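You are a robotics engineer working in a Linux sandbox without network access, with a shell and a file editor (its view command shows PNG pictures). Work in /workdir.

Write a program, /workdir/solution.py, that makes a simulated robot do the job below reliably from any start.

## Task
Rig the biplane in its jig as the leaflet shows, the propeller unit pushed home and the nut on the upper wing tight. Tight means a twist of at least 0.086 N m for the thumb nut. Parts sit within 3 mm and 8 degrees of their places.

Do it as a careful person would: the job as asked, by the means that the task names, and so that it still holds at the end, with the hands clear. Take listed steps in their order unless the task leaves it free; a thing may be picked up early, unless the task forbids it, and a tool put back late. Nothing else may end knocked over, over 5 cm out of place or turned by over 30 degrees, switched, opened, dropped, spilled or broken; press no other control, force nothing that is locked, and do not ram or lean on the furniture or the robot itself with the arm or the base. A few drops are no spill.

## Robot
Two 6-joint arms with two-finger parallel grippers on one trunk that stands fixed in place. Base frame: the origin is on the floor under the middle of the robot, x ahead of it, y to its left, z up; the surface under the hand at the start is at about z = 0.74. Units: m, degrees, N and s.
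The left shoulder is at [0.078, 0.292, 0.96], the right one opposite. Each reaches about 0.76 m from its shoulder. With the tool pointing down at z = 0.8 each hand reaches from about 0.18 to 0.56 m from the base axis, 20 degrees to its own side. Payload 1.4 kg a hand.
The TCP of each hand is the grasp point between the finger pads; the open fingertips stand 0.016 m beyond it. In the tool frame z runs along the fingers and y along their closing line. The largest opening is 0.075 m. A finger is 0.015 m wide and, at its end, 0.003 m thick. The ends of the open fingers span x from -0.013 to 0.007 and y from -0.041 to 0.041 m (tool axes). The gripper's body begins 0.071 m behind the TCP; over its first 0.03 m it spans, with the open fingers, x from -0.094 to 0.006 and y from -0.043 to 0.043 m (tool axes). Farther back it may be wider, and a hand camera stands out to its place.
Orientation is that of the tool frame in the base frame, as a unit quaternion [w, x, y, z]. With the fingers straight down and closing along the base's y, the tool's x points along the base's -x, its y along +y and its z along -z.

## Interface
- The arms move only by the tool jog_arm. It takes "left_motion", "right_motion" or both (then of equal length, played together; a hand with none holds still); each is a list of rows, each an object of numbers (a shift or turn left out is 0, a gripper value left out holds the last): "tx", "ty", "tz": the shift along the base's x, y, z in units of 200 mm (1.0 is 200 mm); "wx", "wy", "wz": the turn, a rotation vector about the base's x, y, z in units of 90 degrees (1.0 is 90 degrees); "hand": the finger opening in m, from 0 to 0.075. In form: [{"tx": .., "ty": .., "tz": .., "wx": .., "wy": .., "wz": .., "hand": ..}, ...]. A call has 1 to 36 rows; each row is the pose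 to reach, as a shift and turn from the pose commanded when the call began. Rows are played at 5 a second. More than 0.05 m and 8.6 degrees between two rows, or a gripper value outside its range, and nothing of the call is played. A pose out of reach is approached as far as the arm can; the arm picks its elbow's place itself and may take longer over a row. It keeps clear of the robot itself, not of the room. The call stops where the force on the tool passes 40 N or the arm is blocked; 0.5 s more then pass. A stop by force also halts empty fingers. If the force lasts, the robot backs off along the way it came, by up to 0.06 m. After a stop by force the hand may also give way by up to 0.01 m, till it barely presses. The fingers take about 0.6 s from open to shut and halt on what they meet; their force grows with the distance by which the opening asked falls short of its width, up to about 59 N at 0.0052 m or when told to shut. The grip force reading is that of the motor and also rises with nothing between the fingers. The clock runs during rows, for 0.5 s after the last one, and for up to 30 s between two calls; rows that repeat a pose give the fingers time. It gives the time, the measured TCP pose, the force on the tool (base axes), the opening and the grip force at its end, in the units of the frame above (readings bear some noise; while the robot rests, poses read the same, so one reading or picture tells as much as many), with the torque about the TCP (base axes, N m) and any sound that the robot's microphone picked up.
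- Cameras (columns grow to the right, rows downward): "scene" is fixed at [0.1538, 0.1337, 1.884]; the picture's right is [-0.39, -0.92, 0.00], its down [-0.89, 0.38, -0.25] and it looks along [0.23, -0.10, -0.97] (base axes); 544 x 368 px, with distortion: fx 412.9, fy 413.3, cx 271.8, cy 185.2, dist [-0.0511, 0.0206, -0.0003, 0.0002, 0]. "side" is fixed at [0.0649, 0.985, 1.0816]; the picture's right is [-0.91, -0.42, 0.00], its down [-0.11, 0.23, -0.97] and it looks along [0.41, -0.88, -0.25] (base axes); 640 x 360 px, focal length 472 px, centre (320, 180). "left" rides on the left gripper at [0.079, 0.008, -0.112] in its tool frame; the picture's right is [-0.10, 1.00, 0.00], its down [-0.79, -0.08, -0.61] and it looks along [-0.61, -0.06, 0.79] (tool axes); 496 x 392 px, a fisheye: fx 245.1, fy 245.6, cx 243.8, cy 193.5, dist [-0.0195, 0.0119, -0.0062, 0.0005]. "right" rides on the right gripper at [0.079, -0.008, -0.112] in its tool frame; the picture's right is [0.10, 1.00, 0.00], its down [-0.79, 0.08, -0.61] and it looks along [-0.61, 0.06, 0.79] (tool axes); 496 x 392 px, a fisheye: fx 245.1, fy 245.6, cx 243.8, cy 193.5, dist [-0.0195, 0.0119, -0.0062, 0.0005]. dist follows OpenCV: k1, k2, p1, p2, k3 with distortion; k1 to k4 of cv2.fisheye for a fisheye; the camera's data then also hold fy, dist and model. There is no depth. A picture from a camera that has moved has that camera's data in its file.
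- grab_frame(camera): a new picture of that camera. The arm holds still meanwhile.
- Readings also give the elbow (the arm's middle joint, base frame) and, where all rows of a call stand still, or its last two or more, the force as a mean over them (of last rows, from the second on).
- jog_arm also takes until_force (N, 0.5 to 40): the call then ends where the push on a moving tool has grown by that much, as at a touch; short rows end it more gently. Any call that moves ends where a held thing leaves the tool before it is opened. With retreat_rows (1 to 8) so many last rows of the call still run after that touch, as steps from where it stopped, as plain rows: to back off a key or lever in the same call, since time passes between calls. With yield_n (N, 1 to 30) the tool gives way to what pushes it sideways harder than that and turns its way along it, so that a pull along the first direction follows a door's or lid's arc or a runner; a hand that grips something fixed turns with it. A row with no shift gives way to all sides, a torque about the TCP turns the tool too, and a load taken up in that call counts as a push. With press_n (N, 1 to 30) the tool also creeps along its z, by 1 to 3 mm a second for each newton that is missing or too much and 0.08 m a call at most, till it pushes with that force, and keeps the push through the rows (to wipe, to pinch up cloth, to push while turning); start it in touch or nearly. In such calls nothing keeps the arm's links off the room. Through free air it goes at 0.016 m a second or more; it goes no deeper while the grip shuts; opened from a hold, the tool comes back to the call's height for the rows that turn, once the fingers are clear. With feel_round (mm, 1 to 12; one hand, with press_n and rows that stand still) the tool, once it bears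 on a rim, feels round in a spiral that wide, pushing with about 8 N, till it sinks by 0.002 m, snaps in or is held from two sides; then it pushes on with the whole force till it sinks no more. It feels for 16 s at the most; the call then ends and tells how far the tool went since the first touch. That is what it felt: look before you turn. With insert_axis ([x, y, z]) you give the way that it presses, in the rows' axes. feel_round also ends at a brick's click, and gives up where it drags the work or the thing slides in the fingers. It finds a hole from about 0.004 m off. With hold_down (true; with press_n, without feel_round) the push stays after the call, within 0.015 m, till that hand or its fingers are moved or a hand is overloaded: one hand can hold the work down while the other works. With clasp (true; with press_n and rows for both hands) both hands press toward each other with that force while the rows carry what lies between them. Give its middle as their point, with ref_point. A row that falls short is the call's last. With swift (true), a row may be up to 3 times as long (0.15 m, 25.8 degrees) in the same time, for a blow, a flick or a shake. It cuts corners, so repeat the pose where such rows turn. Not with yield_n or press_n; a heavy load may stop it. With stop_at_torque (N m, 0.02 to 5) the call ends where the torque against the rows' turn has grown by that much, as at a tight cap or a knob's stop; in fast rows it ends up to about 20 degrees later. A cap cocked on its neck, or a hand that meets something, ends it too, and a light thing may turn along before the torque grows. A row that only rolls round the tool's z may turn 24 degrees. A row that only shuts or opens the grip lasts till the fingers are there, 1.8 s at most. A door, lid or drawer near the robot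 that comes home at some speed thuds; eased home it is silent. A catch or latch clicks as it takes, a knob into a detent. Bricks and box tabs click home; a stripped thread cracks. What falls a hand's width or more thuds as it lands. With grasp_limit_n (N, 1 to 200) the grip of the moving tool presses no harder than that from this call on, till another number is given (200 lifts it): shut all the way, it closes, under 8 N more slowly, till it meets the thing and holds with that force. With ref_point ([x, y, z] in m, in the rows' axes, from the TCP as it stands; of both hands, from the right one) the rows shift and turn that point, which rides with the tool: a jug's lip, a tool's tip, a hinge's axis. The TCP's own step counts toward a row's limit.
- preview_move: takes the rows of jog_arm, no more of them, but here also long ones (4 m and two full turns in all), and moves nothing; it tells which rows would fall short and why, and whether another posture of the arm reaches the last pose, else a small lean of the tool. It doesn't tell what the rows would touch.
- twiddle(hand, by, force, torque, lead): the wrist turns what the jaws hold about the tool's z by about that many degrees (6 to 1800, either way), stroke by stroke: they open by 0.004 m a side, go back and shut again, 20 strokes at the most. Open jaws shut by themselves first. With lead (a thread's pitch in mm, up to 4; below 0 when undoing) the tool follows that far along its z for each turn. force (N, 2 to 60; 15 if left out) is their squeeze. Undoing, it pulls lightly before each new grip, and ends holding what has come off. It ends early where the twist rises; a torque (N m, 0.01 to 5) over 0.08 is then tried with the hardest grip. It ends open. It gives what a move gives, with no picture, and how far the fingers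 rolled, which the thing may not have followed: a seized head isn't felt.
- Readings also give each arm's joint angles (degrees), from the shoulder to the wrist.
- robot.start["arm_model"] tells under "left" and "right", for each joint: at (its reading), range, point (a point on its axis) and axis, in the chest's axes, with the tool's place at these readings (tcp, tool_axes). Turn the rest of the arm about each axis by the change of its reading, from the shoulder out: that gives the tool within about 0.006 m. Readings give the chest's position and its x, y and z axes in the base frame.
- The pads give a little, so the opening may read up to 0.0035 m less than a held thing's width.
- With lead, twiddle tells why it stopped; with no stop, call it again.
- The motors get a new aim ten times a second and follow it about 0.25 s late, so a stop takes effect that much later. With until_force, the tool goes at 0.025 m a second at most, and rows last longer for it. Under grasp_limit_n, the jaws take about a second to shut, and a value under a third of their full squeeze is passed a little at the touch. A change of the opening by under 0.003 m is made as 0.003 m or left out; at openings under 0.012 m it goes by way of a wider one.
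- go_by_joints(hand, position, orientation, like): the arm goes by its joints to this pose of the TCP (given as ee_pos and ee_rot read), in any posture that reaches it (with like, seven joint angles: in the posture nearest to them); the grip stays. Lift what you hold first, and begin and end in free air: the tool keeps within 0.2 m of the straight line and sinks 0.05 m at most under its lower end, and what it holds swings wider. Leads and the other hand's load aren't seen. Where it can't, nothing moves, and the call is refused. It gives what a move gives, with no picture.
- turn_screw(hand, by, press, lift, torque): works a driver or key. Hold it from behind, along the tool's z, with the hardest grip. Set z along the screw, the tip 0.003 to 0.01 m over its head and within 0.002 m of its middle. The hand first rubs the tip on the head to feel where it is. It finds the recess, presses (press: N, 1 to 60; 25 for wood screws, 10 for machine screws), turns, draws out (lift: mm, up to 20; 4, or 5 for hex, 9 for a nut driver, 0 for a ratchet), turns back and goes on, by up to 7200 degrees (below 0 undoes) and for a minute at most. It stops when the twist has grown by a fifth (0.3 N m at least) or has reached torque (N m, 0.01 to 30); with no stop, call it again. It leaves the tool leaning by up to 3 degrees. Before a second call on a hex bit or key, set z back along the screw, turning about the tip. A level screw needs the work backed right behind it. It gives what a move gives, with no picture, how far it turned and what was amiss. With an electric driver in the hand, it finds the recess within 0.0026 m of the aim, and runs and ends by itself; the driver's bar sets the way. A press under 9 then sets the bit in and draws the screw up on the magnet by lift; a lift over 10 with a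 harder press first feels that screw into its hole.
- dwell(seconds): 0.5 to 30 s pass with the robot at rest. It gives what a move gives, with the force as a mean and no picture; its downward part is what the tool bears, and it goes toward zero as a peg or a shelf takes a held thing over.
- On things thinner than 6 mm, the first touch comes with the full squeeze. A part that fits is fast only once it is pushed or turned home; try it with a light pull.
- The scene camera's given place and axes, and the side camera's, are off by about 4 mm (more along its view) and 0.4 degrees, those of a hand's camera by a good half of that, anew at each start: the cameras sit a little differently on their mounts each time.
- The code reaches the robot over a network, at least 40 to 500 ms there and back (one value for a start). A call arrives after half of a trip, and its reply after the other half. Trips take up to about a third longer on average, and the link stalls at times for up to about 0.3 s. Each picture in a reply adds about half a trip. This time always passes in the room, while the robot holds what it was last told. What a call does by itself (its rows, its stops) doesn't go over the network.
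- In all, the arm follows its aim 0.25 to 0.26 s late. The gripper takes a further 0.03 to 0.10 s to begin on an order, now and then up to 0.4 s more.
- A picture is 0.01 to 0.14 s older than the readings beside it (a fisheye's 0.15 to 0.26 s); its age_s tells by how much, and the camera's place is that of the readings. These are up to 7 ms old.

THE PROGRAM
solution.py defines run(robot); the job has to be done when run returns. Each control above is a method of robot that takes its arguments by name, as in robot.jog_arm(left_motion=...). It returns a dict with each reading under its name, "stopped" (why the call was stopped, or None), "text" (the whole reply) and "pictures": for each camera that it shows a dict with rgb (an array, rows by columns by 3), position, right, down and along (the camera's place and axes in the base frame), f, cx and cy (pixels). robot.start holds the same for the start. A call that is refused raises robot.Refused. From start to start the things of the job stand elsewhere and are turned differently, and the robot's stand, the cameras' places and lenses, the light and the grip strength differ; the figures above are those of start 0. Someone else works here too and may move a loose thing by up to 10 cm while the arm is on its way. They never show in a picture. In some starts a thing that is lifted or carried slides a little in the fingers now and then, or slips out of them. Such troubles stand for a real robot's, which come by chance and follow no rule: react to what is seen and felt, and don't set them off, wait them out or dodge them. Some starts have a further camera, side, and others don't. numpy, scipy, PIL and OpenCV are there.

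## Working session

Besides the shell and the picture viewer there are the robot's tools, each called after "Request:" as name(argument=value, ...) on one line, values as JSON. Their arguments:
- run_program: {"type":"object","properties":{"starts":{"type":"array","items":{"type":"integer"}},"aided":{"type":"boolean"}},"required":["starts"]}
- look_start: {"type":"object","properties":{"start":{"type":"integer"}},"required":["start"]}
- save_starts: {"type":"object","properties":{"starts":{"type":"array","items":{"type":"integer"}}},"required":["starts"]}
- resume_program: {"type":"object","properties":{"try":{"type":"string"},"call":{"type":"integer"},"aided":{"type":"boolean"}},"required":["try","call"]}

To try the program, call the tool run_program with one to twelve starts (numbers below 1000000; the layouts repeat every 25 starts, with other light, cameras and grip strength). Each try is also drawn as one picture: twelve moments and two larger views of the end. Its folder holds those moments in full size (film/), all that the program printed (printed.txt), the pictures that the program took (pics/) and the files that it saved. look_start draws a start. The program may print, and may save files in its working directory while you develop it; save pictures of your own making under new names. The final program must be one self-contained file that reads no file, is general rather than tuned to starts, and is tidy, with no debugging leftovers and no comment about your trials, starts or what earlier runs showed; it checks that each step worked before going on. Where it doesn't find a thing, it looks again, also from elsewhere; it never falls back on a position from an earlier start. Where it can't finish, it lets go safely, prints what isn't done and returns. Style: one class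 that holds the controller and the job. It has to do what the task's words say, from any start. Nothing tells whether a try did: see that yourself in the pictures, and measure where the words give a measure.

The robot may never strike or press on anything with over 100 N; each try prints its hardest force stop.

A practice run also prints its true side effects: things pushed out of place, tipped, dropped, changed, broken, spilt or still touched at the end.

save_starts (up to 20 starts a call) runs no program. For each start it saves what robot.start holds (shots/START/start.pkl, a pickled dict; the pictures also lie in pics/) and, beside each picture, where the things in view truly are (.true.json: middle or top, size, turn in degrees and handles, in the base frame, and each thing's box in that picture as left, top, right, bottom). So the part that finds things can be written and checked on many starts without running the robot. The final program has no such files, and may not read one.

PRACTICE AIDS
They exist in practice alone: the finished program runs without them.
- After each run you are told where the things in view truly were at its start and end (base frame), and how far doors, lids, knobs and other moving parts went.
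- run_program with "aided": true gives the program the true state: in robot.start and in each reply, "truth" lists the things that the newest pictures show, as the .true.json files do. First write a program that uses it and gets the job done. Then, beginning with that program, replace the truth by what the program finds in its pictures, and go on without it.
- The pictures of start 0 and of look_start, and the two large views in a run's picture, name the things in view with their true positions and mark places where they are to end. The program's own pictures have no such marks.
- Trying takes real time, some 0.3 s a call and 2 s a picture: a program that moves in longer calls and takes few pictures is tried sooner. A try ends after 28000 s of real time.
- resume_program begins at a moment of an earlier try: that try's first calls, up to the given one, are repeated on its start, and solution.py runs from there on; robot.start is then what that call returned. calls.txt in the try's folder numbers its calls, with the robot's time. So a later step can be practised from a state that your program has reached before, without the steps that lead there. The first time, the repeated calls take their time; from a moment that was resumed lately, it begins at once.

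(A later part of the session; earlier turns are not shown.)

```bash
cd /workdir; cat src/h_job.py; cat src/d_kit.py
```

```text
    # ---- taking stock

    def lay_out(self, origin):
        """Expects the fixtures and the parts in their holders as they belong round a jig at this pose."""
        for name, (_, place, shift, turn) in FIXTURES.items():
            self.put(name, origin @ pose(np.array(place) * MM), six((shift, shift, 0.1), (0.02, 0.02, turn)))
        for name, part in PARTS.items():
            if part.holder:
                self.put(name, self.where(part.holder) @ pose(np.array(part.home) * MM), six((5, 5, 0.3), (1, 1, 2)))

    def find_bench(self):
        """Finds the bench and its fixtures in the scene camera's picture."""
        shot, cell = self.shoot("scene"), 0.004
        floor = np.stack(np.meshgrid(np.arange(0, 1.1, cell), np.arange(-1, 1, cell), [TABLE], indexing="ij"), -1)[:, :, 0]
        pixels = project(shot.lens, apply(inverse(self.where("scene")), floor)).astype(np.float32)
        above = chroma(tone(cv2.remap(shot.image, pixels, None, cv2.INTER_LINEAR, borderMode=cv2.BORDER_REPLICATE))).astype(np.float32)
        patch = np.stack(np.meshgrid(np.arange(-0.2, 0.2, cell), np.arange(-0.52, 0.54, cell), [0], indexing="ij"), -1)[:, :, 0]
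        results = []
        for turn in np.arange(-20, 21, 2) * DEG:
            self.lay_out(turned(Z, turn))
            hit = cast(self.bodies()[0][:len(self.present)], pose((0, 0, 6)), unit(patch.reshape(-1, 3) - 6 * Z))
            colours = np.where(np.isnan(hit.colour), PAINTS["birch"], hit.colour).reshape(patch.shape)
            _, merit, _, (j, i) = cv2.minMaxLoc(cv2.matchTemplate(above, chroma(tone(colours)).astype(np.float32), cv2.TM_CCOEFF_NORMED))
            results.append((merit, turn, floor[i, j] - patch[0, 0]))
        _, turn, place = max(results, key=lambda result: result[0])
        self.lay_out(pose(place, turn * Z))
        self.balance(shot)
        self.forget("leaflet")
        for name in sorted(self.present, key=lambda name: name != "bench"):
            self.fit(shot, [name], 0.3)
        self.balance(shot)
        self.find_leaflet(shot)
        gauge = self.slopes("jig")[[0, 1, 5]]
        gain = self.covariance @ gauge.T @ np.linalg.inv(gauge @ self.covariance @ gauge.T)
        self.covariance = self.covariance - 0.9999 * gain @ gauge @ self.covariance
        return shot

    def find_leaflet(self, shot):
        """Finds the leaflet, which stands somewhere behind the jig, by the bench that it hides."""
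        self.forget("leaflet")
        hit = self.render(shot, 3)
        usable = (hit.body == self.present.index("bench")) & ~hit.vague
        green = hit.seen @ [-0.5, 1, -0.5]
        hidden = np.clip((np.percentile(green[usable], 65) - green) / 0.1 - 1, -1, 1) * usable
        places = self.where("jig") @ pose(self.rng.uniform((0.19, -0.2, 0), (0.3, 0.2, 0), (3000, 3)), self.rng.normal(size=(3000, 1)) * 3 * DEG * Z)
        outlines = project(shot.lens, apply(inverse(self.where("scene")) @ places, self.shapes["leaflet"].corners)) / 3
        merits = []
        for corners in outlines:
            covered = cv2.fillConvexPoly(np.zeros(hit.grid, np.float32), cv2.convexHull(np.int32(16 * corners)), 1, shift=4)
            merits.append(covered.ravel() @ hidden)
        self.put("leaflet", places[np.argmax(merits)], six((6, 6, 0.1), (0.3, 0.3, 2)))
        self.fit(shot, ["leaflet"])

    def take_stock(self):
        """Finds all things and learns the arms' errors from a few views of the fixtures."""
        for hand in HANDS:
            self.resume(hand, PARKED * [np.sign(self.arms[hand].base[1, 3]), 1, 1, 1, 1, 1])
        shot = self.find_bench()
        for name, part in PARTS.items():
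            if not part.holder:
                self.search(shot, name)
                self.unsure.add(name)
        for hand in HANDS:
            self.find_fingers(self.look(hand))
        for hand, fixtures in (("left", ("jig", "rack", "jig", "rack")), ("right", ("jig", "tray", "stand", "tray"))):
            for name, far in zip(fixtures, (0.32, 0.28, 0.24, 0.22)):
                if self.view(hand, self.middle(name), [name, hand + " tool"], distances=(far, far + 0.06)):
                    self.look(hand)
            self.park(hand)
        self.surveyed = True

    # ---- the job

    def nearer(self, point):
        """The hands, the one first whose shoulder is nearer to a point."""
        return sorted(HANDS, key=lambda hand: norm(self.arms[hand].base[:3, 3] - point))

    def inspect(self, name):
        """Has a close look at where a part is believed to be.  Gives whether it is there."""
        for attempt in range(3):
            target = self.middle(name)
            hand = next((hand for hand in self.nearer(target) if self.clear(hand) and self.view(hand, target, [name], distances=(0.15, 0.28))), None)
            if hand is None:
                return self.sees(self.look("scene"), name)
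            shot = self.look(hand)
            if not self.sees(shot, name) or name in self.unsure and name not in self.fitted and not attempt:
                if not self.search(shot, name, target):
                    return False
                if (self.fit(shot, [name], 0.4) or 0) < 0.4 or norm(self.middle(name) - target) > 0.03:
                    continue
            if self.doubt(name) < 1.5 * MM:
                return True
        return self.sees(self.look(hand), name)

    def find(self, name):
        """Makes sure where a loose part lies, looking all over the bench if need be."""
        if name in self.present and self.inspect(name):
            return
        self.forget(name)
        self.unsure.add(name)
        for hand in HANDS:
            self.park(hand)
        if self.search(self.look("scene"), name) and self.inspect(name):
            return
        for y, x in itertools.product((0, -0.2, 0.2, -0.38, 0.38), (-0.06, 0.16)):
            self.forget(name)
            target = apply(self.where("jig"), (x, y, 0))
            hand = self.nearer(target)[0]
            if self.clear(hand) and self.view(hand, target, [hand + " tool"], distances=(0.25, 0.35)):
                if self.search(self.look(hand), name) and self.inspect(name):
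                    return
        raise RuntimeError(f"the {name} wasn't found")

    def move(self, name, carry):
        """Takes a part and, if it is bound for a spot, puts it there."""
        hand = HANDS[carry.hand]
        if self.take(name, carry) and carry.goal == "spot" and not self.put_down(hand):
            self.set_aside(hand)

    def fetch(self, name):
        """Gets a part into a hand with a grip that suits its seat, by way of other places or grips if need be.  Gives the hand."""
        for _ in range(10):
            hand = self.holder(name)
            if hand and self.arms[hand].grip.tries:
                return hand
            if not hand:
                self.find(name)
            carry = self.plan(name)
            if carry:
                self.move(name, carry)
            elif hand and PARTS[name].holder and self.allows(hand, self.seat_of(name) @ self.arms[hand].grip.end):
                return hand
            elif any(self.held()):
                self.set_aside(max(HANDS, key=lambda hand: (bool(self.arms[hand].load), self.arms[hand].load != name)))
            else:
                break
        raise RuntimeError(f"the {name} couldn't be gripped")

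    def fit_in(self, hand):
        """Takes the part in a hand into its seat, with the other hand's help, and lets go."""
        arm, other = self.arms[hand], OTHER[hand]
        name, seat = arm.load, SEATS[arm.load]
        tries, arm.grip.tries = arm.grip.tries, 0
        self.note_seat(hand)
        if not (self.allows(hand, self.seat_of(name) @ arm.grip.end) and self.clear(hand)
                and self.travel(hand, self.reach(hand, self.aim(hand, seat.depth + 0.012)))):
            raise RuntimeError(f"there is no way to the seat of the {name}")
        arm.grip.tries = max(tries - 1, 0)
        self.look(hand)
        self.watch(other, name)
        if not any([self.sees(shot, name) for shot in self.look_twice(hand)]):
            raise RuntimeError(f"the {name} can't be made out in the hand")
        retreat = self.guard(other, name) if len(seat.seesaw) and not self.arms[other].load else None
        if retreat is not None and self.doubt(name, seat.on) > 2 * MM:
            self.lift(other, retreat)
            self.watch(other, name)
            retreat = None
        self.checkpoint("ready " + name)
        if self.insert(hand):
            self.checkpoint("inserted " + name)
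            self.let_go(hand, six(1, 1.5))
        else:
            self.slide(hand, self.aim(hand, seat.depth + 0.015))
        if retreat is not None:
            self.lift(other, retreat)
        if arm.load:
            raise RuntimeError(f"the {name} didn't go in")

    def mount(self, name):
        """Fits a part and checks that it is home."""
        hand = self.fetch(name)
        self.fit_in(hand)
        self.fitted.append(name)
        if not self.confirm(name, self.look_twice(hand)):
            raise RuntimeError(f"the {name} isn't home")
        self.unsure.discard(name)
        if name == "propeller":
            self.push_home()
        if not self.is_level(1.5 * MM):
            raise RuntimeError("the plane doesn't rest in its jig")
        self.checkpoint("fitted " + name)

    def confirm(self, name, shots):
        """Whether some pictures or a closer look show a fitted part at home.  If not, it counts as loose again."""
        self.show(name, "confirm " + name)
        home = any(self.sees(shot, name) for shot in shots) and self.is_home(name) or self.inspect(name) and self.is_home(name, 1.5 * MM)
        if home:
            self.put(name, self.where(name), six(0.2, 0.3), SEATS[name].on)
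        else:
            self.show(name, "DISPLACED " + name)
            self.fitted.remove(name)
            self.put(name, self.where(name), six(1, 1.5))
        return home

    def push_home(self):
        """Presses on the propeller's spinner till the cowling is at the nose."""
        for _ in range(3):
            if self.press("propeller", SPINNER, 15) and self.inspect("propeller") and self.is_within("propeller", 1.3 * MM):
                return
            self.show("propeller", "pressed")
        if not self.is_within("propeller", 2 * MM):
            raise RuntimeError("the propeller isn't pushed home")

    def make_room(self):
        """Looks up the parts whose places are in doubt, and moves those that would be in the way later on, or out of reach."""
        for name in [name for name in PARTS if name in self.unsure and name not in self.fitted + self.held()]:
            for _ in range(4):
                self.find(name)
                carry = None if PARTS[name].holder else self.plan(name, early=True)
                if carry is None or carry.goal != "spot":
                    break
                self.move(name, carry)
            self.unsure.discard(name)

    def review(self):
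        """Checks those fitted parts that could still be put right.  Gives whether all are home."""
        for hand in HANDS:
            if not self.park(hand):
                self.lift(hand)
        shots = [self.look(hand) for hand in HANDS if self.clear(hand) and self.view(hand, self.mouth("pylon"), self.fitted, distances=(0.22, 0.32))]
        count = len(self.fitted)
        for name in reversed(PARTS):
            if name in self.fitted and LOCKS.get(name) not in self.fitted and not (self.tight and name == "nut"):
                self.confirm(name, shots)
        return len(self.fitted) == count

    def carry_on(self, upset):
        """Does what is left of the job, after a check of the plane if something has gone wrong."""
        if not self.surveyed:
            self.take_stock()
            self.checkpoint("stock")
        if upset and self.fitted:
            self.review()
        for hand, arm in self.arms.items():
            if arm.load and not arm.grip.tries and not PARTS[arm.load].holder:
                self.set_aside(hand)
        for name in PARTS:
            if name not in self.fitted:
                self.make_room()
                self.mount(name)
        if not self.tight:
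            self.tighten()
            self.checkpoint("tight")
        if not self.review():
            raise RuntimeError("a part has left its place")
        if not self.is_within("propeller", 1.3 * MM):
            self.push_home()

    def work(self):
        """Does the job, going on after mishaps, and leaves the hands empty and clear."""
        troubles = []
        while len(troubles) < 20 and not (troubles and troubles.count(troubles[-1]) > 6):
            try:
                self.carry_on(bool(troubles))
                break
            except (RuntimeError, ValueError, self.robot.Refused) as trouble:
                log("TROUBLE", trouble if isinstance(trouble, RuntimeError) else traceback.format_exc())
                self.checkpoint("trouble")
                troubles.append(str(trouble))
        else:
            print("Not done:", ", ".join([f"{name} not fitted" for name in PARTS if name not in self.fitted] + ["nut not tight"] * (not self.tight) + troubles[-1:]))
        for hand in HANDS:
            self.put_away(hand)

    def put_away(self, hand):
        """Empties a hand and takes it clear of the work."""
        with contextlib.suppress(RuntimeError, ValueError, self.robot.Refused):
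            if self.arms[hand].load:
                self.set_aside(hand)
        with contextlib.suppress(RuntimeError, ValueError, self.robot.Refused):
            if self.arms[hand].load:
                over = apply(self.where("jig"), (-0.06, 0.18 * np.sign(self.arms[hand].base[1, 3]), 0.15)) - self.middle(self.arms[hand].load)
                self.travel(hand, self.reach(hand, pose(over) @ self.where(hand + " tool")))
                self.slide(hand, pose((2 * MM - self.clearance(self.arms[hand].load)) * Z) @ self.where(hand + " tool"))
                self.let_go(hand, six(3, 7))
        with contextlib.suppress(RuntimeError, ValueError, self.robot.Refused):
            if not self.park(hand):
                self.lift(hand)
                self.park(hand)


def run(robot):
    Rigger(robot).work()
# --------------------------------------------------------------------- kit

# Where the things are laid out, in mm from the jig, and how loosely (mm, degrees).
FIXTURES = dict(
    jig=(jig, (0, 0, 0), 8, 1), bench=(bench, (0, 0, 0), 8, 1), rack=(rack, (-70, 305, 0), 8, 1), stand=(stand, (13, -215, 0), 8, 1),
    tray=(tray, (72, -365, 0), 8, 1), leaflet=(leaflet, (245, -20, 0), 25, 3))


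def site(centre, spread, yaw, width, slant=0, cost=0, count=2, roll=0):
    """Where a part can be gripped (mm), how the closing line is turned from y and how far it may slant about y (degrees)."""
    return centre, spread, yaw, count, width, slant, cost, roll


def part(model, paint, ups, sites, symmetry=(Z, 1, False), slack=0, holder=None, home=None):
    """A part: the ways it lies, its grips, its symmetry (axis, count, whether it flips), the tilt that it shrugs off, its holder."""
    return Bag(model=model, paint=paint, ups=ups, sites=sites, symmetry=symmetry, slack=slack, holder=holder, home=home)


def seat(on, at, depth, keys, way=-Z, slack=0, play=0.35, ledge=0, rest=0.8, gate=None, short=0, seesaw=()):
    """A part's seat (mm): on what and where it is, how deep the way in goes, the points that have to meet their mates, the tilt
    that it bears, how well they have to be lined up, where a second mouth lies, how far short of home it should be and has to
    be when it is let go, how far short the hand aims and, if a push there tips the plane, the pivot and two corners of each
    patch where that can be stopped."""
    return Bag(on=on, at=np.array(at) * MM, depth=depth * MM, keys=np.array(keys) * MM, way=way, slack=slack, play=play * MM,
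               ledge=ledge * MM, rest=rest * MM, gate=(gate or depth - 2) * MM, short=short * MM, seesaw=np.array(seesaw) * MM)


WING_SITES = [site((0, 0, 2), (0, 85, 0), 90, 52, 12)] * 3 + [site((0, 0, 3.3), (0, 85, 0), 90, 52, cost=1)]
STRUT_SITES = [site((0, 0, 47), (3, 0, 8), 0, 3)] * 2 + [site((0, 0, 32), (2, 0, 8), 0, 3, cost=0.5), site((0, 0, 10), (2, 0, 4), 0, 3),
                                                          site((0, 0, 33), (0, 3, 6), 90, 12, cost=3)]
PARTS = {
    "lower wing": part(lower_wing, "red", [Z], WING_SITES, holder="rack", home=(0, 0, 14.8)),
    "fuselage": part(fuselage, "blue", [(-0.203, 0, 0.979), Z, (0, 0.94, 0.3), (0, -0.94, 0.3)],
                     [site((-5, 0, 18), (40, 0, 6), 0, 26)] * 3 + [site((97, 0, 18), (22, 0, 3), 0, 15.6, cost=2)], slack=12),
    "tailplane": part(tailplane, "red", [Z], [site((0, 0, 1.5), (0, 16, 0), 90, 38, 10), site((0, 0, 3.3), (0, 14, 0), 90, 38, cost=1)] * 2
                      + [site((3, i * 38, 1.5), (6, 8, 0), 0, 3, roll=k * 90) for i in BOTH for k in BOTH],
                      holder="rack", home=(162, 0, 14.8)),
    "fin": part(fin, "cream", [Y, -Y], [site((4, 0, 35), (7, 0, 9), 0, 3)] * 2
                + [site((0, 0, 10), (2, 0, 5), 0, 3), site((5, 0, 27), (0, 3, 5), 90, 28.5, 13, 3)],
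                holder="tray", home=(0, -36, 5)),
    "propeller": part(propeller, "orange", [Z, -Z], [site((-10, 0, 1), (4, 0, 5), 0, 22), site((-11, 0, 4), (2, 0, 2), 0, 22)], (X, 2, False), 12),
    "pylon": part(pylon, "birch", [Z, Y, X], [site((0, 0, 11), (10, 0, 7), 0, 12), site((0, 0, 11), (0, 3, 7), 90, 34, cost=1),
                                              site((0, 0, 11), (8, 2, 0), 0, 22, cost=1, roll=90)], (Z, 2, True), 14),
    "left strut": part(strut, "walnut", [Y], STRUT_SITES, (Z, 2, False), holder="tray", home=(0, 36, 5)),
    "right strut": part(strut, "walnut", [Y], STRUT_SITES, (Z, 2, False), holder="tray", home=(0, 0, 5)),
    "upper wing": part(upper_wing, "cream", [Z], WING_SITES, holder="rack", home=(82, 0, 14.8)),
    "nut": part(nut, "yellow", [Z, Y, -Z], [site((0, 0, 8.2), (0, 0, 3), 0, 19.6, count=120)] * 3 + [site((0, 0, 6.4), (2, 2, 0), 0, 12.8, 0, 1, 120, 90)],
                (Z, 120, False), 25),
}
TAIL_SEESAW = [(80, 0, 10), (-48, -3, 28), (38, 3, 28)]
WING_SEESAW = np.array([(-2, 60, 0), (-16, -70, 4), (16, -25, 4), (-42, -6, 32), (-30, 6, 32), (26, -6, 32), (38, 6, 32),
                        (-20.5, 112, 0), (-20, 128, 0), (-18, 131, 0), (14, 132.5, 0)])
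SEATS = {
    "lower wing": seat("jig", (0, 0, 44.8), 7.8, [(-12, -55, 0), (-12, 55, 0)]),
    "fuselage": seat("lower wing", (0, 0, 4), 5, [(-26, 0, -5), (60, 0, 5)]),
    "tailplane": seat("fuselage", (116, 0, 24), 4.2, [(-13, 0, 0), (13, 0, 0)], slack=3, seesaw=TAIL_SEESAW),
    "fin": seat("fuselage", (116, 0, 14.7), 12.3, [(-6, 0, 0), (6, 0, 0)], ledge=9.3, gate=7, seesaw=TAIL_SEESAW),
    "propeller": seat("fuselage", (-57.9, 0, 12.4), 14, [(14, -6, 0), (14, 6, 0)], X, play=0.6, rest=4.5, gate=9, short=1.5),
    "pylon": seat("fuselage", (-4, 0, 28), 35, [(-9, 0, 0), (9, 0, 0)]),
    "left strut": seat("lower wing", (-2, 96, 0), 11, [(-7, 0, 0), (7, 0, 0)], seesaw=WING_SEESAW),
    "right strut": seat("lower wing", (-2, -96, 0), 11, [(-7, 0, 0), (7, 0, 0)], seesaw=WING_SEESAW * (1, -1, 1)),
    "upper wing": seat("fuselage", (-4, 0, 50), 13, [(-9, 0, 0), (9, 0, 0), (0, -60, 0), (0, 60, 0)], ledge=5.7, gate=2),
    "nut": seat("fuselage", (-13, 0, 58.8), 4.2, [(0, 0, 0)]),
}
# The two parts that carry all others, and the parts that are locked in by a later one.
PLANE = ("lower wing", "fuselage")
LOCKS = {"fuselage": "upper wing", "tailplane": "fin", "pylon": "upper wing", "left strut": "upper wing", "right strut": "upper wing", "upper wing": "nut"}
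TABLE, OPEN, SQUEEZE, PASS, TRIES = 0.74, 0.075, 30, 2, 3
SPINNER, PAD = -34 * MM * X, 8 * MM * Z
# The nut's seat is where its thread takes; from there it is turned down onto the wing.
THREAD, THREAD_TURN, NUT_GRIP, NUT_OPENING, STROKE = 4.8 * MM, 6 * 360 * DEG, 5.8 * MM * Z, 0.032, 110 * DEG
PARKED = np.array([25, -25, 30, 80, 0, 0]) * DEG
DRIFT = np.array([0.08, 0.08, 0.1, 0.2, 0.2, 0.2]) * DEG


def mismatch(seen, expected):
    """How badly tones seen fit tones expected, allowing for light and shade."""
    miss = seen - expected
    return (norm(chroma(miss)) / (0.13 + 0.22 * norm(chroma(expected))))**2 + (miss.mean(-1) / 0.55)**2


def relief(hit, own):
    """The share of the light and shade on some rendered pixels that the lie and paint of their faces explain."""
    inner = cv2.erode(own.reshape(hit.grid).astype(np.uint8), np.ones((3, 3), np.uint8), borderValue=0).ravel() > 0 if own.any() else own
    if inner.sum() < 20:
        return 0
    causes = np.nan_to_num(np.c_[hit.normal, tone(hit.colour).mean(1)]).reshape(hit.grid + (4,))
    causes, shades = cv2.GaussianBlur(causes, (0, 0), 0.7).reshape(-1, 4)[inner], hit.seen[inner, :2].mean(1)
    causes, shades = causes - causes.mean(0), shades - shades.mean()
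    return 1 - (shades - causes @ np.linalg.lstsq(causes, shades, rcond=None)[0]).var() / (shades.var() + 1e-9)
```

```bash
cd /workdir; cat src/f_move.py
```

```text
    # ---- moving

    def terrain(self, *without, extra=()):
        """The height map of the room, the fixtures and the parts that lie still."""
        bodies = [(build(room()), pose())]
        if "bench" in self.present:
            (x0, y0, _), (x1, _, _) = self.shapes["bench"].corners.min(0) / MM, self.shapes["bench"].corners.max(0) / MM
            beyond = [box(x1 + 20, x1 + 300, -900, 900, 0, 900, "grey"), box(x0 - 100, x1, y0 - 600, y0 - 25, 0, 30, "grey"),
                      box(x1 - 190, x1, y0 - 600, y0 - 50, 0, 300, "grey")]
            bodies.append((build(beyond), self.where("bench")))
        bodies += [(self.shapes[name], self.where(name)) for name in self.present if name not in self.riders(*without, *filter(None, self.held()))]
        return height_map(bodies + list(extra))

    def skins(self, hand, frames, width, load=True):
        """The skin points of an arm at many postures, piece by piece, the coarsest first, with their spacing."""
        for piece in sorted(self.pieces, key=lambda piece: -piece.shape.spacing):
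            yield piece, frames[..., piece.link, :, :] @ pose(np.multiply.outer(piece.jaw * width / 2, Y))
        name = self.arms[hand].load
        if name and load:
            yield Bag(link=6, jaw=0, shape=self.shapes[name]), frames[..., 6, :, :] @ inverse(self.where(hand + " tool")) @ self.where(name)

    def fits(self, hand, q, terrain, margin, width=None, load=True, floor=None):
        """Which postures keep a margin from the terrain to the sides and, unless given a floor margin, below."""
        width = self.arms[hand].width if width is None else width
        good = joint_room(q) > 0
        index = np.flatnonzero(good)
        frames, alive = self.frames(hand, q[index]), np.ones(len(index), bool)
        for piece, places in self.skins(hand, frames, np.broadcast_to(width, len(q))[index], load):
            if piece.link > 1 and alive.any():
                spacing, points = piece.shape.spacing, apply(places[alive], piece.shape.skin)
                below = (margin if floor is None else floor) + 0.25 * max(spacing - 5 * MM, 0)
                alive[alive] = (points[..., 2] - height_at(terrain, points, margin + 0.45 * spacing)).min(1) > below
        good[index] = alive
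        return good

    def apart(self, hand, q, gap=0.025, other_q=None, width=None):
        """Which postures keep a gap from the other arm; a wider one from its links, as the controller wants it."""
        other, good = OTHER[hand], np.ones(len(q), bool)
        skins = list(self.skins(other, self.frames(other, other_q), np.array(self.arms[other].width)))
        trees = [cKDTree(np.vstack([apply(place, piece.shape.skin) for piece, place in skins if (piece.link < 6) == limbs])) for limbs in (0, 1)]
        for piece, places in self.skins(hand, self.frames(hand, q), np.full(len(q), self.arms[hand].width if width is None else width)):
            for limbs, tree in enumerate(trees):
                shape, need = piece.shape, gap + 0.3 * piece.shape.spacing + min(1.7 * gap, 0.035) * (limbs != (piece.link < 6))
                close = np.flatnonzero(good & (tree.query(apply(places, shape.middle))[0] < shape.radius + need))
                if len(close):
                    points = apply(places[close], shape.skin[::max(1, int((0.012 / shape.spacing)**2))])
                    good[close] = tree.query(points, distance_upper_bound=need)[0].min(1) >= need
        return good

    def send(self, hand, targets, opening=None, **options):
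        """Plays commanded joint angles as rows.  Gives whether all were played."""
        arm, tools = self.arms[hand], []
        arm.opening = arm.opening if opening is None else opening
        for target in np.clip(targets, JOINT_LOW - 2.5 * DEG, JOINT_HIGH + 2.5 * DEG):
            ends = links(arm.base, np.array([tools[-1] if tools else arm.command, target]))[:, 6]
            step = difference(*ends)
            count = int(max(norm(step[:3]) / 0.046, norm(step[3:]) / (8 * DEG))) + 1
            tools += list(np.linspace(tools[-1] if tools else arm.command, target, count + 1)[1:])
        for first in range(0, len(tools), 36):
            batch = np.array(tools[first:first + 36])
            origin, rows = links(arm.base, arm.command)[6], []
            for tool in links(arm.base, batch)[:, 6]:
                row = difference(tool, origin) / six(200, 90)
                rows.append(dict(zip(("tx", "ty", "tz", "wx", "wy", "wz"), map(float, row)), hand=float(arm.opening)))
            reply = self.robot.jog_arm(**{hand + "_motion": rows}, **options)
            self.note(reply)
            arm.command = batch[-1]
            halted = reply["stopped"] or "out of reach" in reply["text"]
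            if halted:
                self.resume(hand, arm.q)
            self.check_loads()
            if halted:
                return False
        return True

    def check_loads(self):
        """Notices when jaws have lost their part, and expects that to lie below them."""
        for arm in self.arms.values():
            if arm.load and arm.width < 0.6 * arm.grip.width:
                name, place = arm.load, pose(-self.clearance(arm.load) * Z) @ self.where(arm.load)
                arm.load = None
                self.put(name, place, six(3, 7))
                self.unsure.add(name)
                raise RuntimeError(f"the {name} slipped out of the fingers")

    def clearance(self, name):
        """How far a part in a hand is above what lies below it."""
        points = apply(self.where(name), self.shapes[name].skin)
        return max((points[:, 2] - np.maximum(height_at(self.terrain(), points), TABLE)).min(), 0)

    def resume(self, hand, q):
        """Goes to a posture by an absolute order, so that the commanded pose is known again."""
        arm = self.arms[hand]
        tool = links(arm.base, q)[6]
        like = np.insert(q / DEG * JOINT_SIGNS[hand] + [0, 0, 90, 0, 90, 0], 2, 0)
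        turn = np.roll(Rotation.from_matrix(tool[:3, :3]).as_quat(), 1)
        try:
            self.note(self.robot.go_by_joints(hand=hand, position=tool[:3, 3].tolist(), orientation=turn.tolist(), like=like.tolist()))
            arm.command = q
        except self.robot.Refused:
            arm.command = arm.q

    def glide(self, hand, path, pace=1.0, learn=True):
        """Goes through postures, leading each joint by its friction, and comes to rest without a push left."""
        arm = self.arms[hand]
        path = np.vstack([arm.q, path])
        tools = links(arm.base, path)[:, 6]
        lengths = [max(norm(step[:3]) / 0.036, norm(step[3:]) / (6 * DEG), np.abs(b - a).max() / (6 * DEG))
                   for step, a, b in zip(map(difference, tools[1:], tools[:-1]), path[:-1], path[1:])]
        marks = np.r_[0, np.cumsum(lengths) + 1e-9 * np.arange(1, len(path))]
        count = int(1.35 * marks[-1] / pace) + 2
        times = np.linspace(0, 1, count + 1)
        times = marks[-1] * (times - 0.3 * np.sin(2 * np.pi * times) / np.pi)
        goals = np.stack([np.interp(times, marks, joint) for joint in path.T], 1)
        ahead = np.clip(np.diff(goals, axis=0) / np.diff(times)[:, None] * min(marks[-1], 1) / (0.3 * DEG), -1, 1)
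        bias, band = self.friction(hand, goals[1:])
        rows = goals[1:] + bias + ahead * band
        done = self.send(hand, list(rows) + [rows[-1]] * 2 + [path[-1] + bias[-1]])
        if done and learn:
            self.learn_friction(hand, path[-1], ahead[-1] * (np.abs(path[-1] - path[-2]) > 1 * DEG))
        return done

    def learn_friction(self, hand, goal, ways):
        """Corrects the leads by how far the joints that ran these ways fell short of a goal."""
        arm = self.arms[hand]
        short = np.clip(goal - arm.q, -1 * DEG, 1 * DEG) * (np.abs(ways) > 0.99)
        arm.friction = np.clip(arm.friction + 0.12 * np.array([short, short * ways]), *FRICTION_RANGE)

    def learn_creep(self, hand, creep):
        """Shifts the middles of the dead bands against the creep of joints that were to stay still."""
        arm = self.arms[hand]
        arm.friction[0] -= 0.7 * np.clip(creep - np.clip(creep, -0.15 * DEG, 0.15 * DEG), -0.5 * DEG, 0.5 * DEG)
        arm.friction = np.clip(arm.friction, *FRICTION_RANGE)
        arm.bias, arm.band = self.friction(hand, arm.q)

    def route_is_free(self, hand, path, terrain, margin, care):
        """Whether a path of postures is free, with a margin that narrows toward its two ends, the more with less care."""
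        q = np.vstack([np.linspace(a, b, int(np.abs(b - a).max() / (1.2 * DEG)) + 2) for a, b in zip(path[:-1], path[1:])])
        tools = self.frames(hand, q)[:, 6]
        ends = np.min([norm(tools[:, :3, 3] - end[:3, 3]) + 0.05 * norm(rotvec(tools @ inverse(end))) for end in tools[[0, -1]]], 0)
        zones = np.digitize(ends, (0.008 / care, 0.022, 0.036, 0.052))
        margins = {4: (margin, 0.02), 3: (0.008, 0.016), 2: (0.005, 0.012), 1: (0.002, 0.012 * care)}
        return (all(self.fits(hand, q[zones == zone], terrain, side * care).all() for zone, (side, _) in margins.items())
                and all(self.apart(hand, q[zones == zone][::2], gap * care).all() for zone, (_, gap) in margins.items()))

    def set_jaws(self, hand, opening):
        """Opens or shuts empty jaws, after drawing back to where they have room.  Gives whether that could be done."""
        arm, tool, terrain = self.arms[hand], self.where(hand + " tool"), self.terrain()
        if abs(opening - arm.opening) < 1 * MM:
            return True
        widths = np.linspace(arm.width, opening, 8)
        for up, back in ((0, 0), (0.02, 0.01), (0, 0.04), (0.05, 0.02), (0.03, 0.08), (0.1, 0.03)):
            q = np.tile(self.reach(hand, pose(up * Z) @ tool @ pose(-back * Z)), (8, 1))
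            if self.fits(hand, q, terrain, 6 * MM, widths).all() and self.apart(hand, q, 0.012, width=widths).all():
                if up + back == 0 or self.travel(hand, q[0]):
                    return self.send(hand, [arm.command] * 3, opening)
        return self.park(hand) and self.send(hand, [arm.command] * 3, opening)

    def travel(self, hand, goal, opening=None):
        """Goes to a posture by a free way, with the jaws set first if an opening is given.  Gives whether it got there."""
        if opening is not None and not self.set_jaws(hand, opening):
            return False
        terrain = self.terrain()
        start, margin = self.arms[hand].q, 0.012 + min(2 * self.doubt(hand + " tool"), 0.03)
        back, home = np.array([0, -1, 0.2, 0.8, 0, 0]), PARKED * [np.sign(self.arms[hand].base[1, 3]), 1, 1, 1, 1, 1]
        for care, attempt in itertools.product((1, 0.5), range(70)):
            vias = []
            if attempt:
                wild = min(attempt / 30, 1.5) * (attempt > 4)
                for end in (start, goal):
                    via = end + back * DEG * (5 * attempt if attempt <= 4 else self.rng.uniform(4, 30)) + self.rng.normal(size=6) * 8 * DEG * wild
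                    vias.append(np.clip(via, JOINT_LOW + 0.02, JOINT_HIGH - 0.02))
                if attempt > 20 and attempt % 2:
                    vias.insert(1, np.r_[np.mean(vias, 0)[0], home[1:4], np.mean(vias, 0)[4:]] + self.rng.normal(size=6) * 8 * DEG)
            if self.route_is_free(hand, [start] + vias + [goal], terrain, margin, care):
                return self.glide(hand, vias + [goal])
        return False

    def park(self, hand):
        home = PARKED * [np.sign(self.arms[hand].base[1, 3]), 1, 1, 1, 1, 1]
        return norm(self.arms[hand].q - home) < 0.1 or self.travel(hand, home)

    def clear(self, hand):
        """Gets the other arm out of a hand's way, if need be after this one."""
        return self.park(OTHER[hand]) or self.park(hand) and self.park(OTHER[hand])

    def viewpoints(self, hand, target, names, reference="jig", distances=(0.13, 0.22)):
        """Free postures for a hand's camera to look at a point, those first that would tell most about some things."""
        unknown = [] if "fuselage" in self.present else [(build([box(-150, 330, -460, 300, 0, 100, "grey")]), self.where("bench"))]
        n, arm, terrain = 2500, self.arms[hand], self.terrain(extra=unknown)
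        offset = target - arm.base[:3, 3]
        turns = (turned(Z, np.arctan2(offset[1], offset[0])) @ turned(Y, self.rng.uniform(10, 120, n) * DEG)
                 @ turned(Z, self.rng.uniform(-70, 70, n) * DEG) @ turned(X, self.rng.uniform(-115, 115, n) * DEG) @ FLANGE)
        rays = unit(np.c_[self.rng.uniform(-0.45, 0.45, n), self.rng.uniform(-0.65, -0.15, n), np.ones(n)])
        local = apply(self.nodes[hand].anchor, rays * self.rng.uniform(*distances, n)[:, None])
        turns[:, :3, 3] = target - (turns[:, :3, :3] @ local[..., None])[..., 0]
        q = self.reach(hand, turns)
        q = q[joint_room(q) > 4 * DEG][:900]
        q = q[self.fits(hand, q, terrain, 0.014 + min(2 * self.doubt(hand + " tool"), 0.03))][:150]
        q = q[self.apart(hand, q, 0.04)][:30]
        return q[np.argsort(self.doubts_from(hand, q, target, names, reference) * (1 + 0.04 * norm(q - arm.q)))]

    def doubts_from(self, hand, postures, target, names, reference):
        """The doubt about some things near a point that would be left after a look from each posture."""
        nearby = [name for name in self.present if name in names + [reference]
                  or name not in ("bench", "leaflet") and norm(self.middle(name) - target) < 0.2]
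        arm, doubts = self.arms[hand], []
        here, state, covariance = arm.q, self.state, self.covariance
        for posture in postures:
            self.state, self.covariance, arm.q = state.copy(), covariance.copy(), here
            self.assume(hand, posture)
            learnt = self.forecast(hand, nearby)
            doubts.append(sum(self.doubt(name, reference, learnt) for name in names))
        self.state, self.covariance, arm.q = state, covariance, here
        return np.array(doubts)

    def forecast(self, camera, names):
        """The covariance that a picture of these things would leave."""
        edges = self.edges_of(camera, names, 10)
        if not len(edges.depth):
            return self.covariance
        rows = self.edge_rows(camera, edges)[2]
        weighted = rows.T * np.minimum(edges.contrast / 0.5, 1)**2 / self.edge_noise(camera, edges)
        return np.linalg.solve(np.eye(len(self.state)) + self.covariance @ weighted @ rows, self.covariance)

    def view(self, hand, target, names, **options):
        """Brings a hand's camera to a good place for a look at a point.  Gives whether it got there."""
        if self.arms[hand].load is None:
            self.set_jaws(hand, OPEN)
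        return any(self.travel(hand, q) for q in self.viewpoints(hand, target, names, **options)[:4])
```

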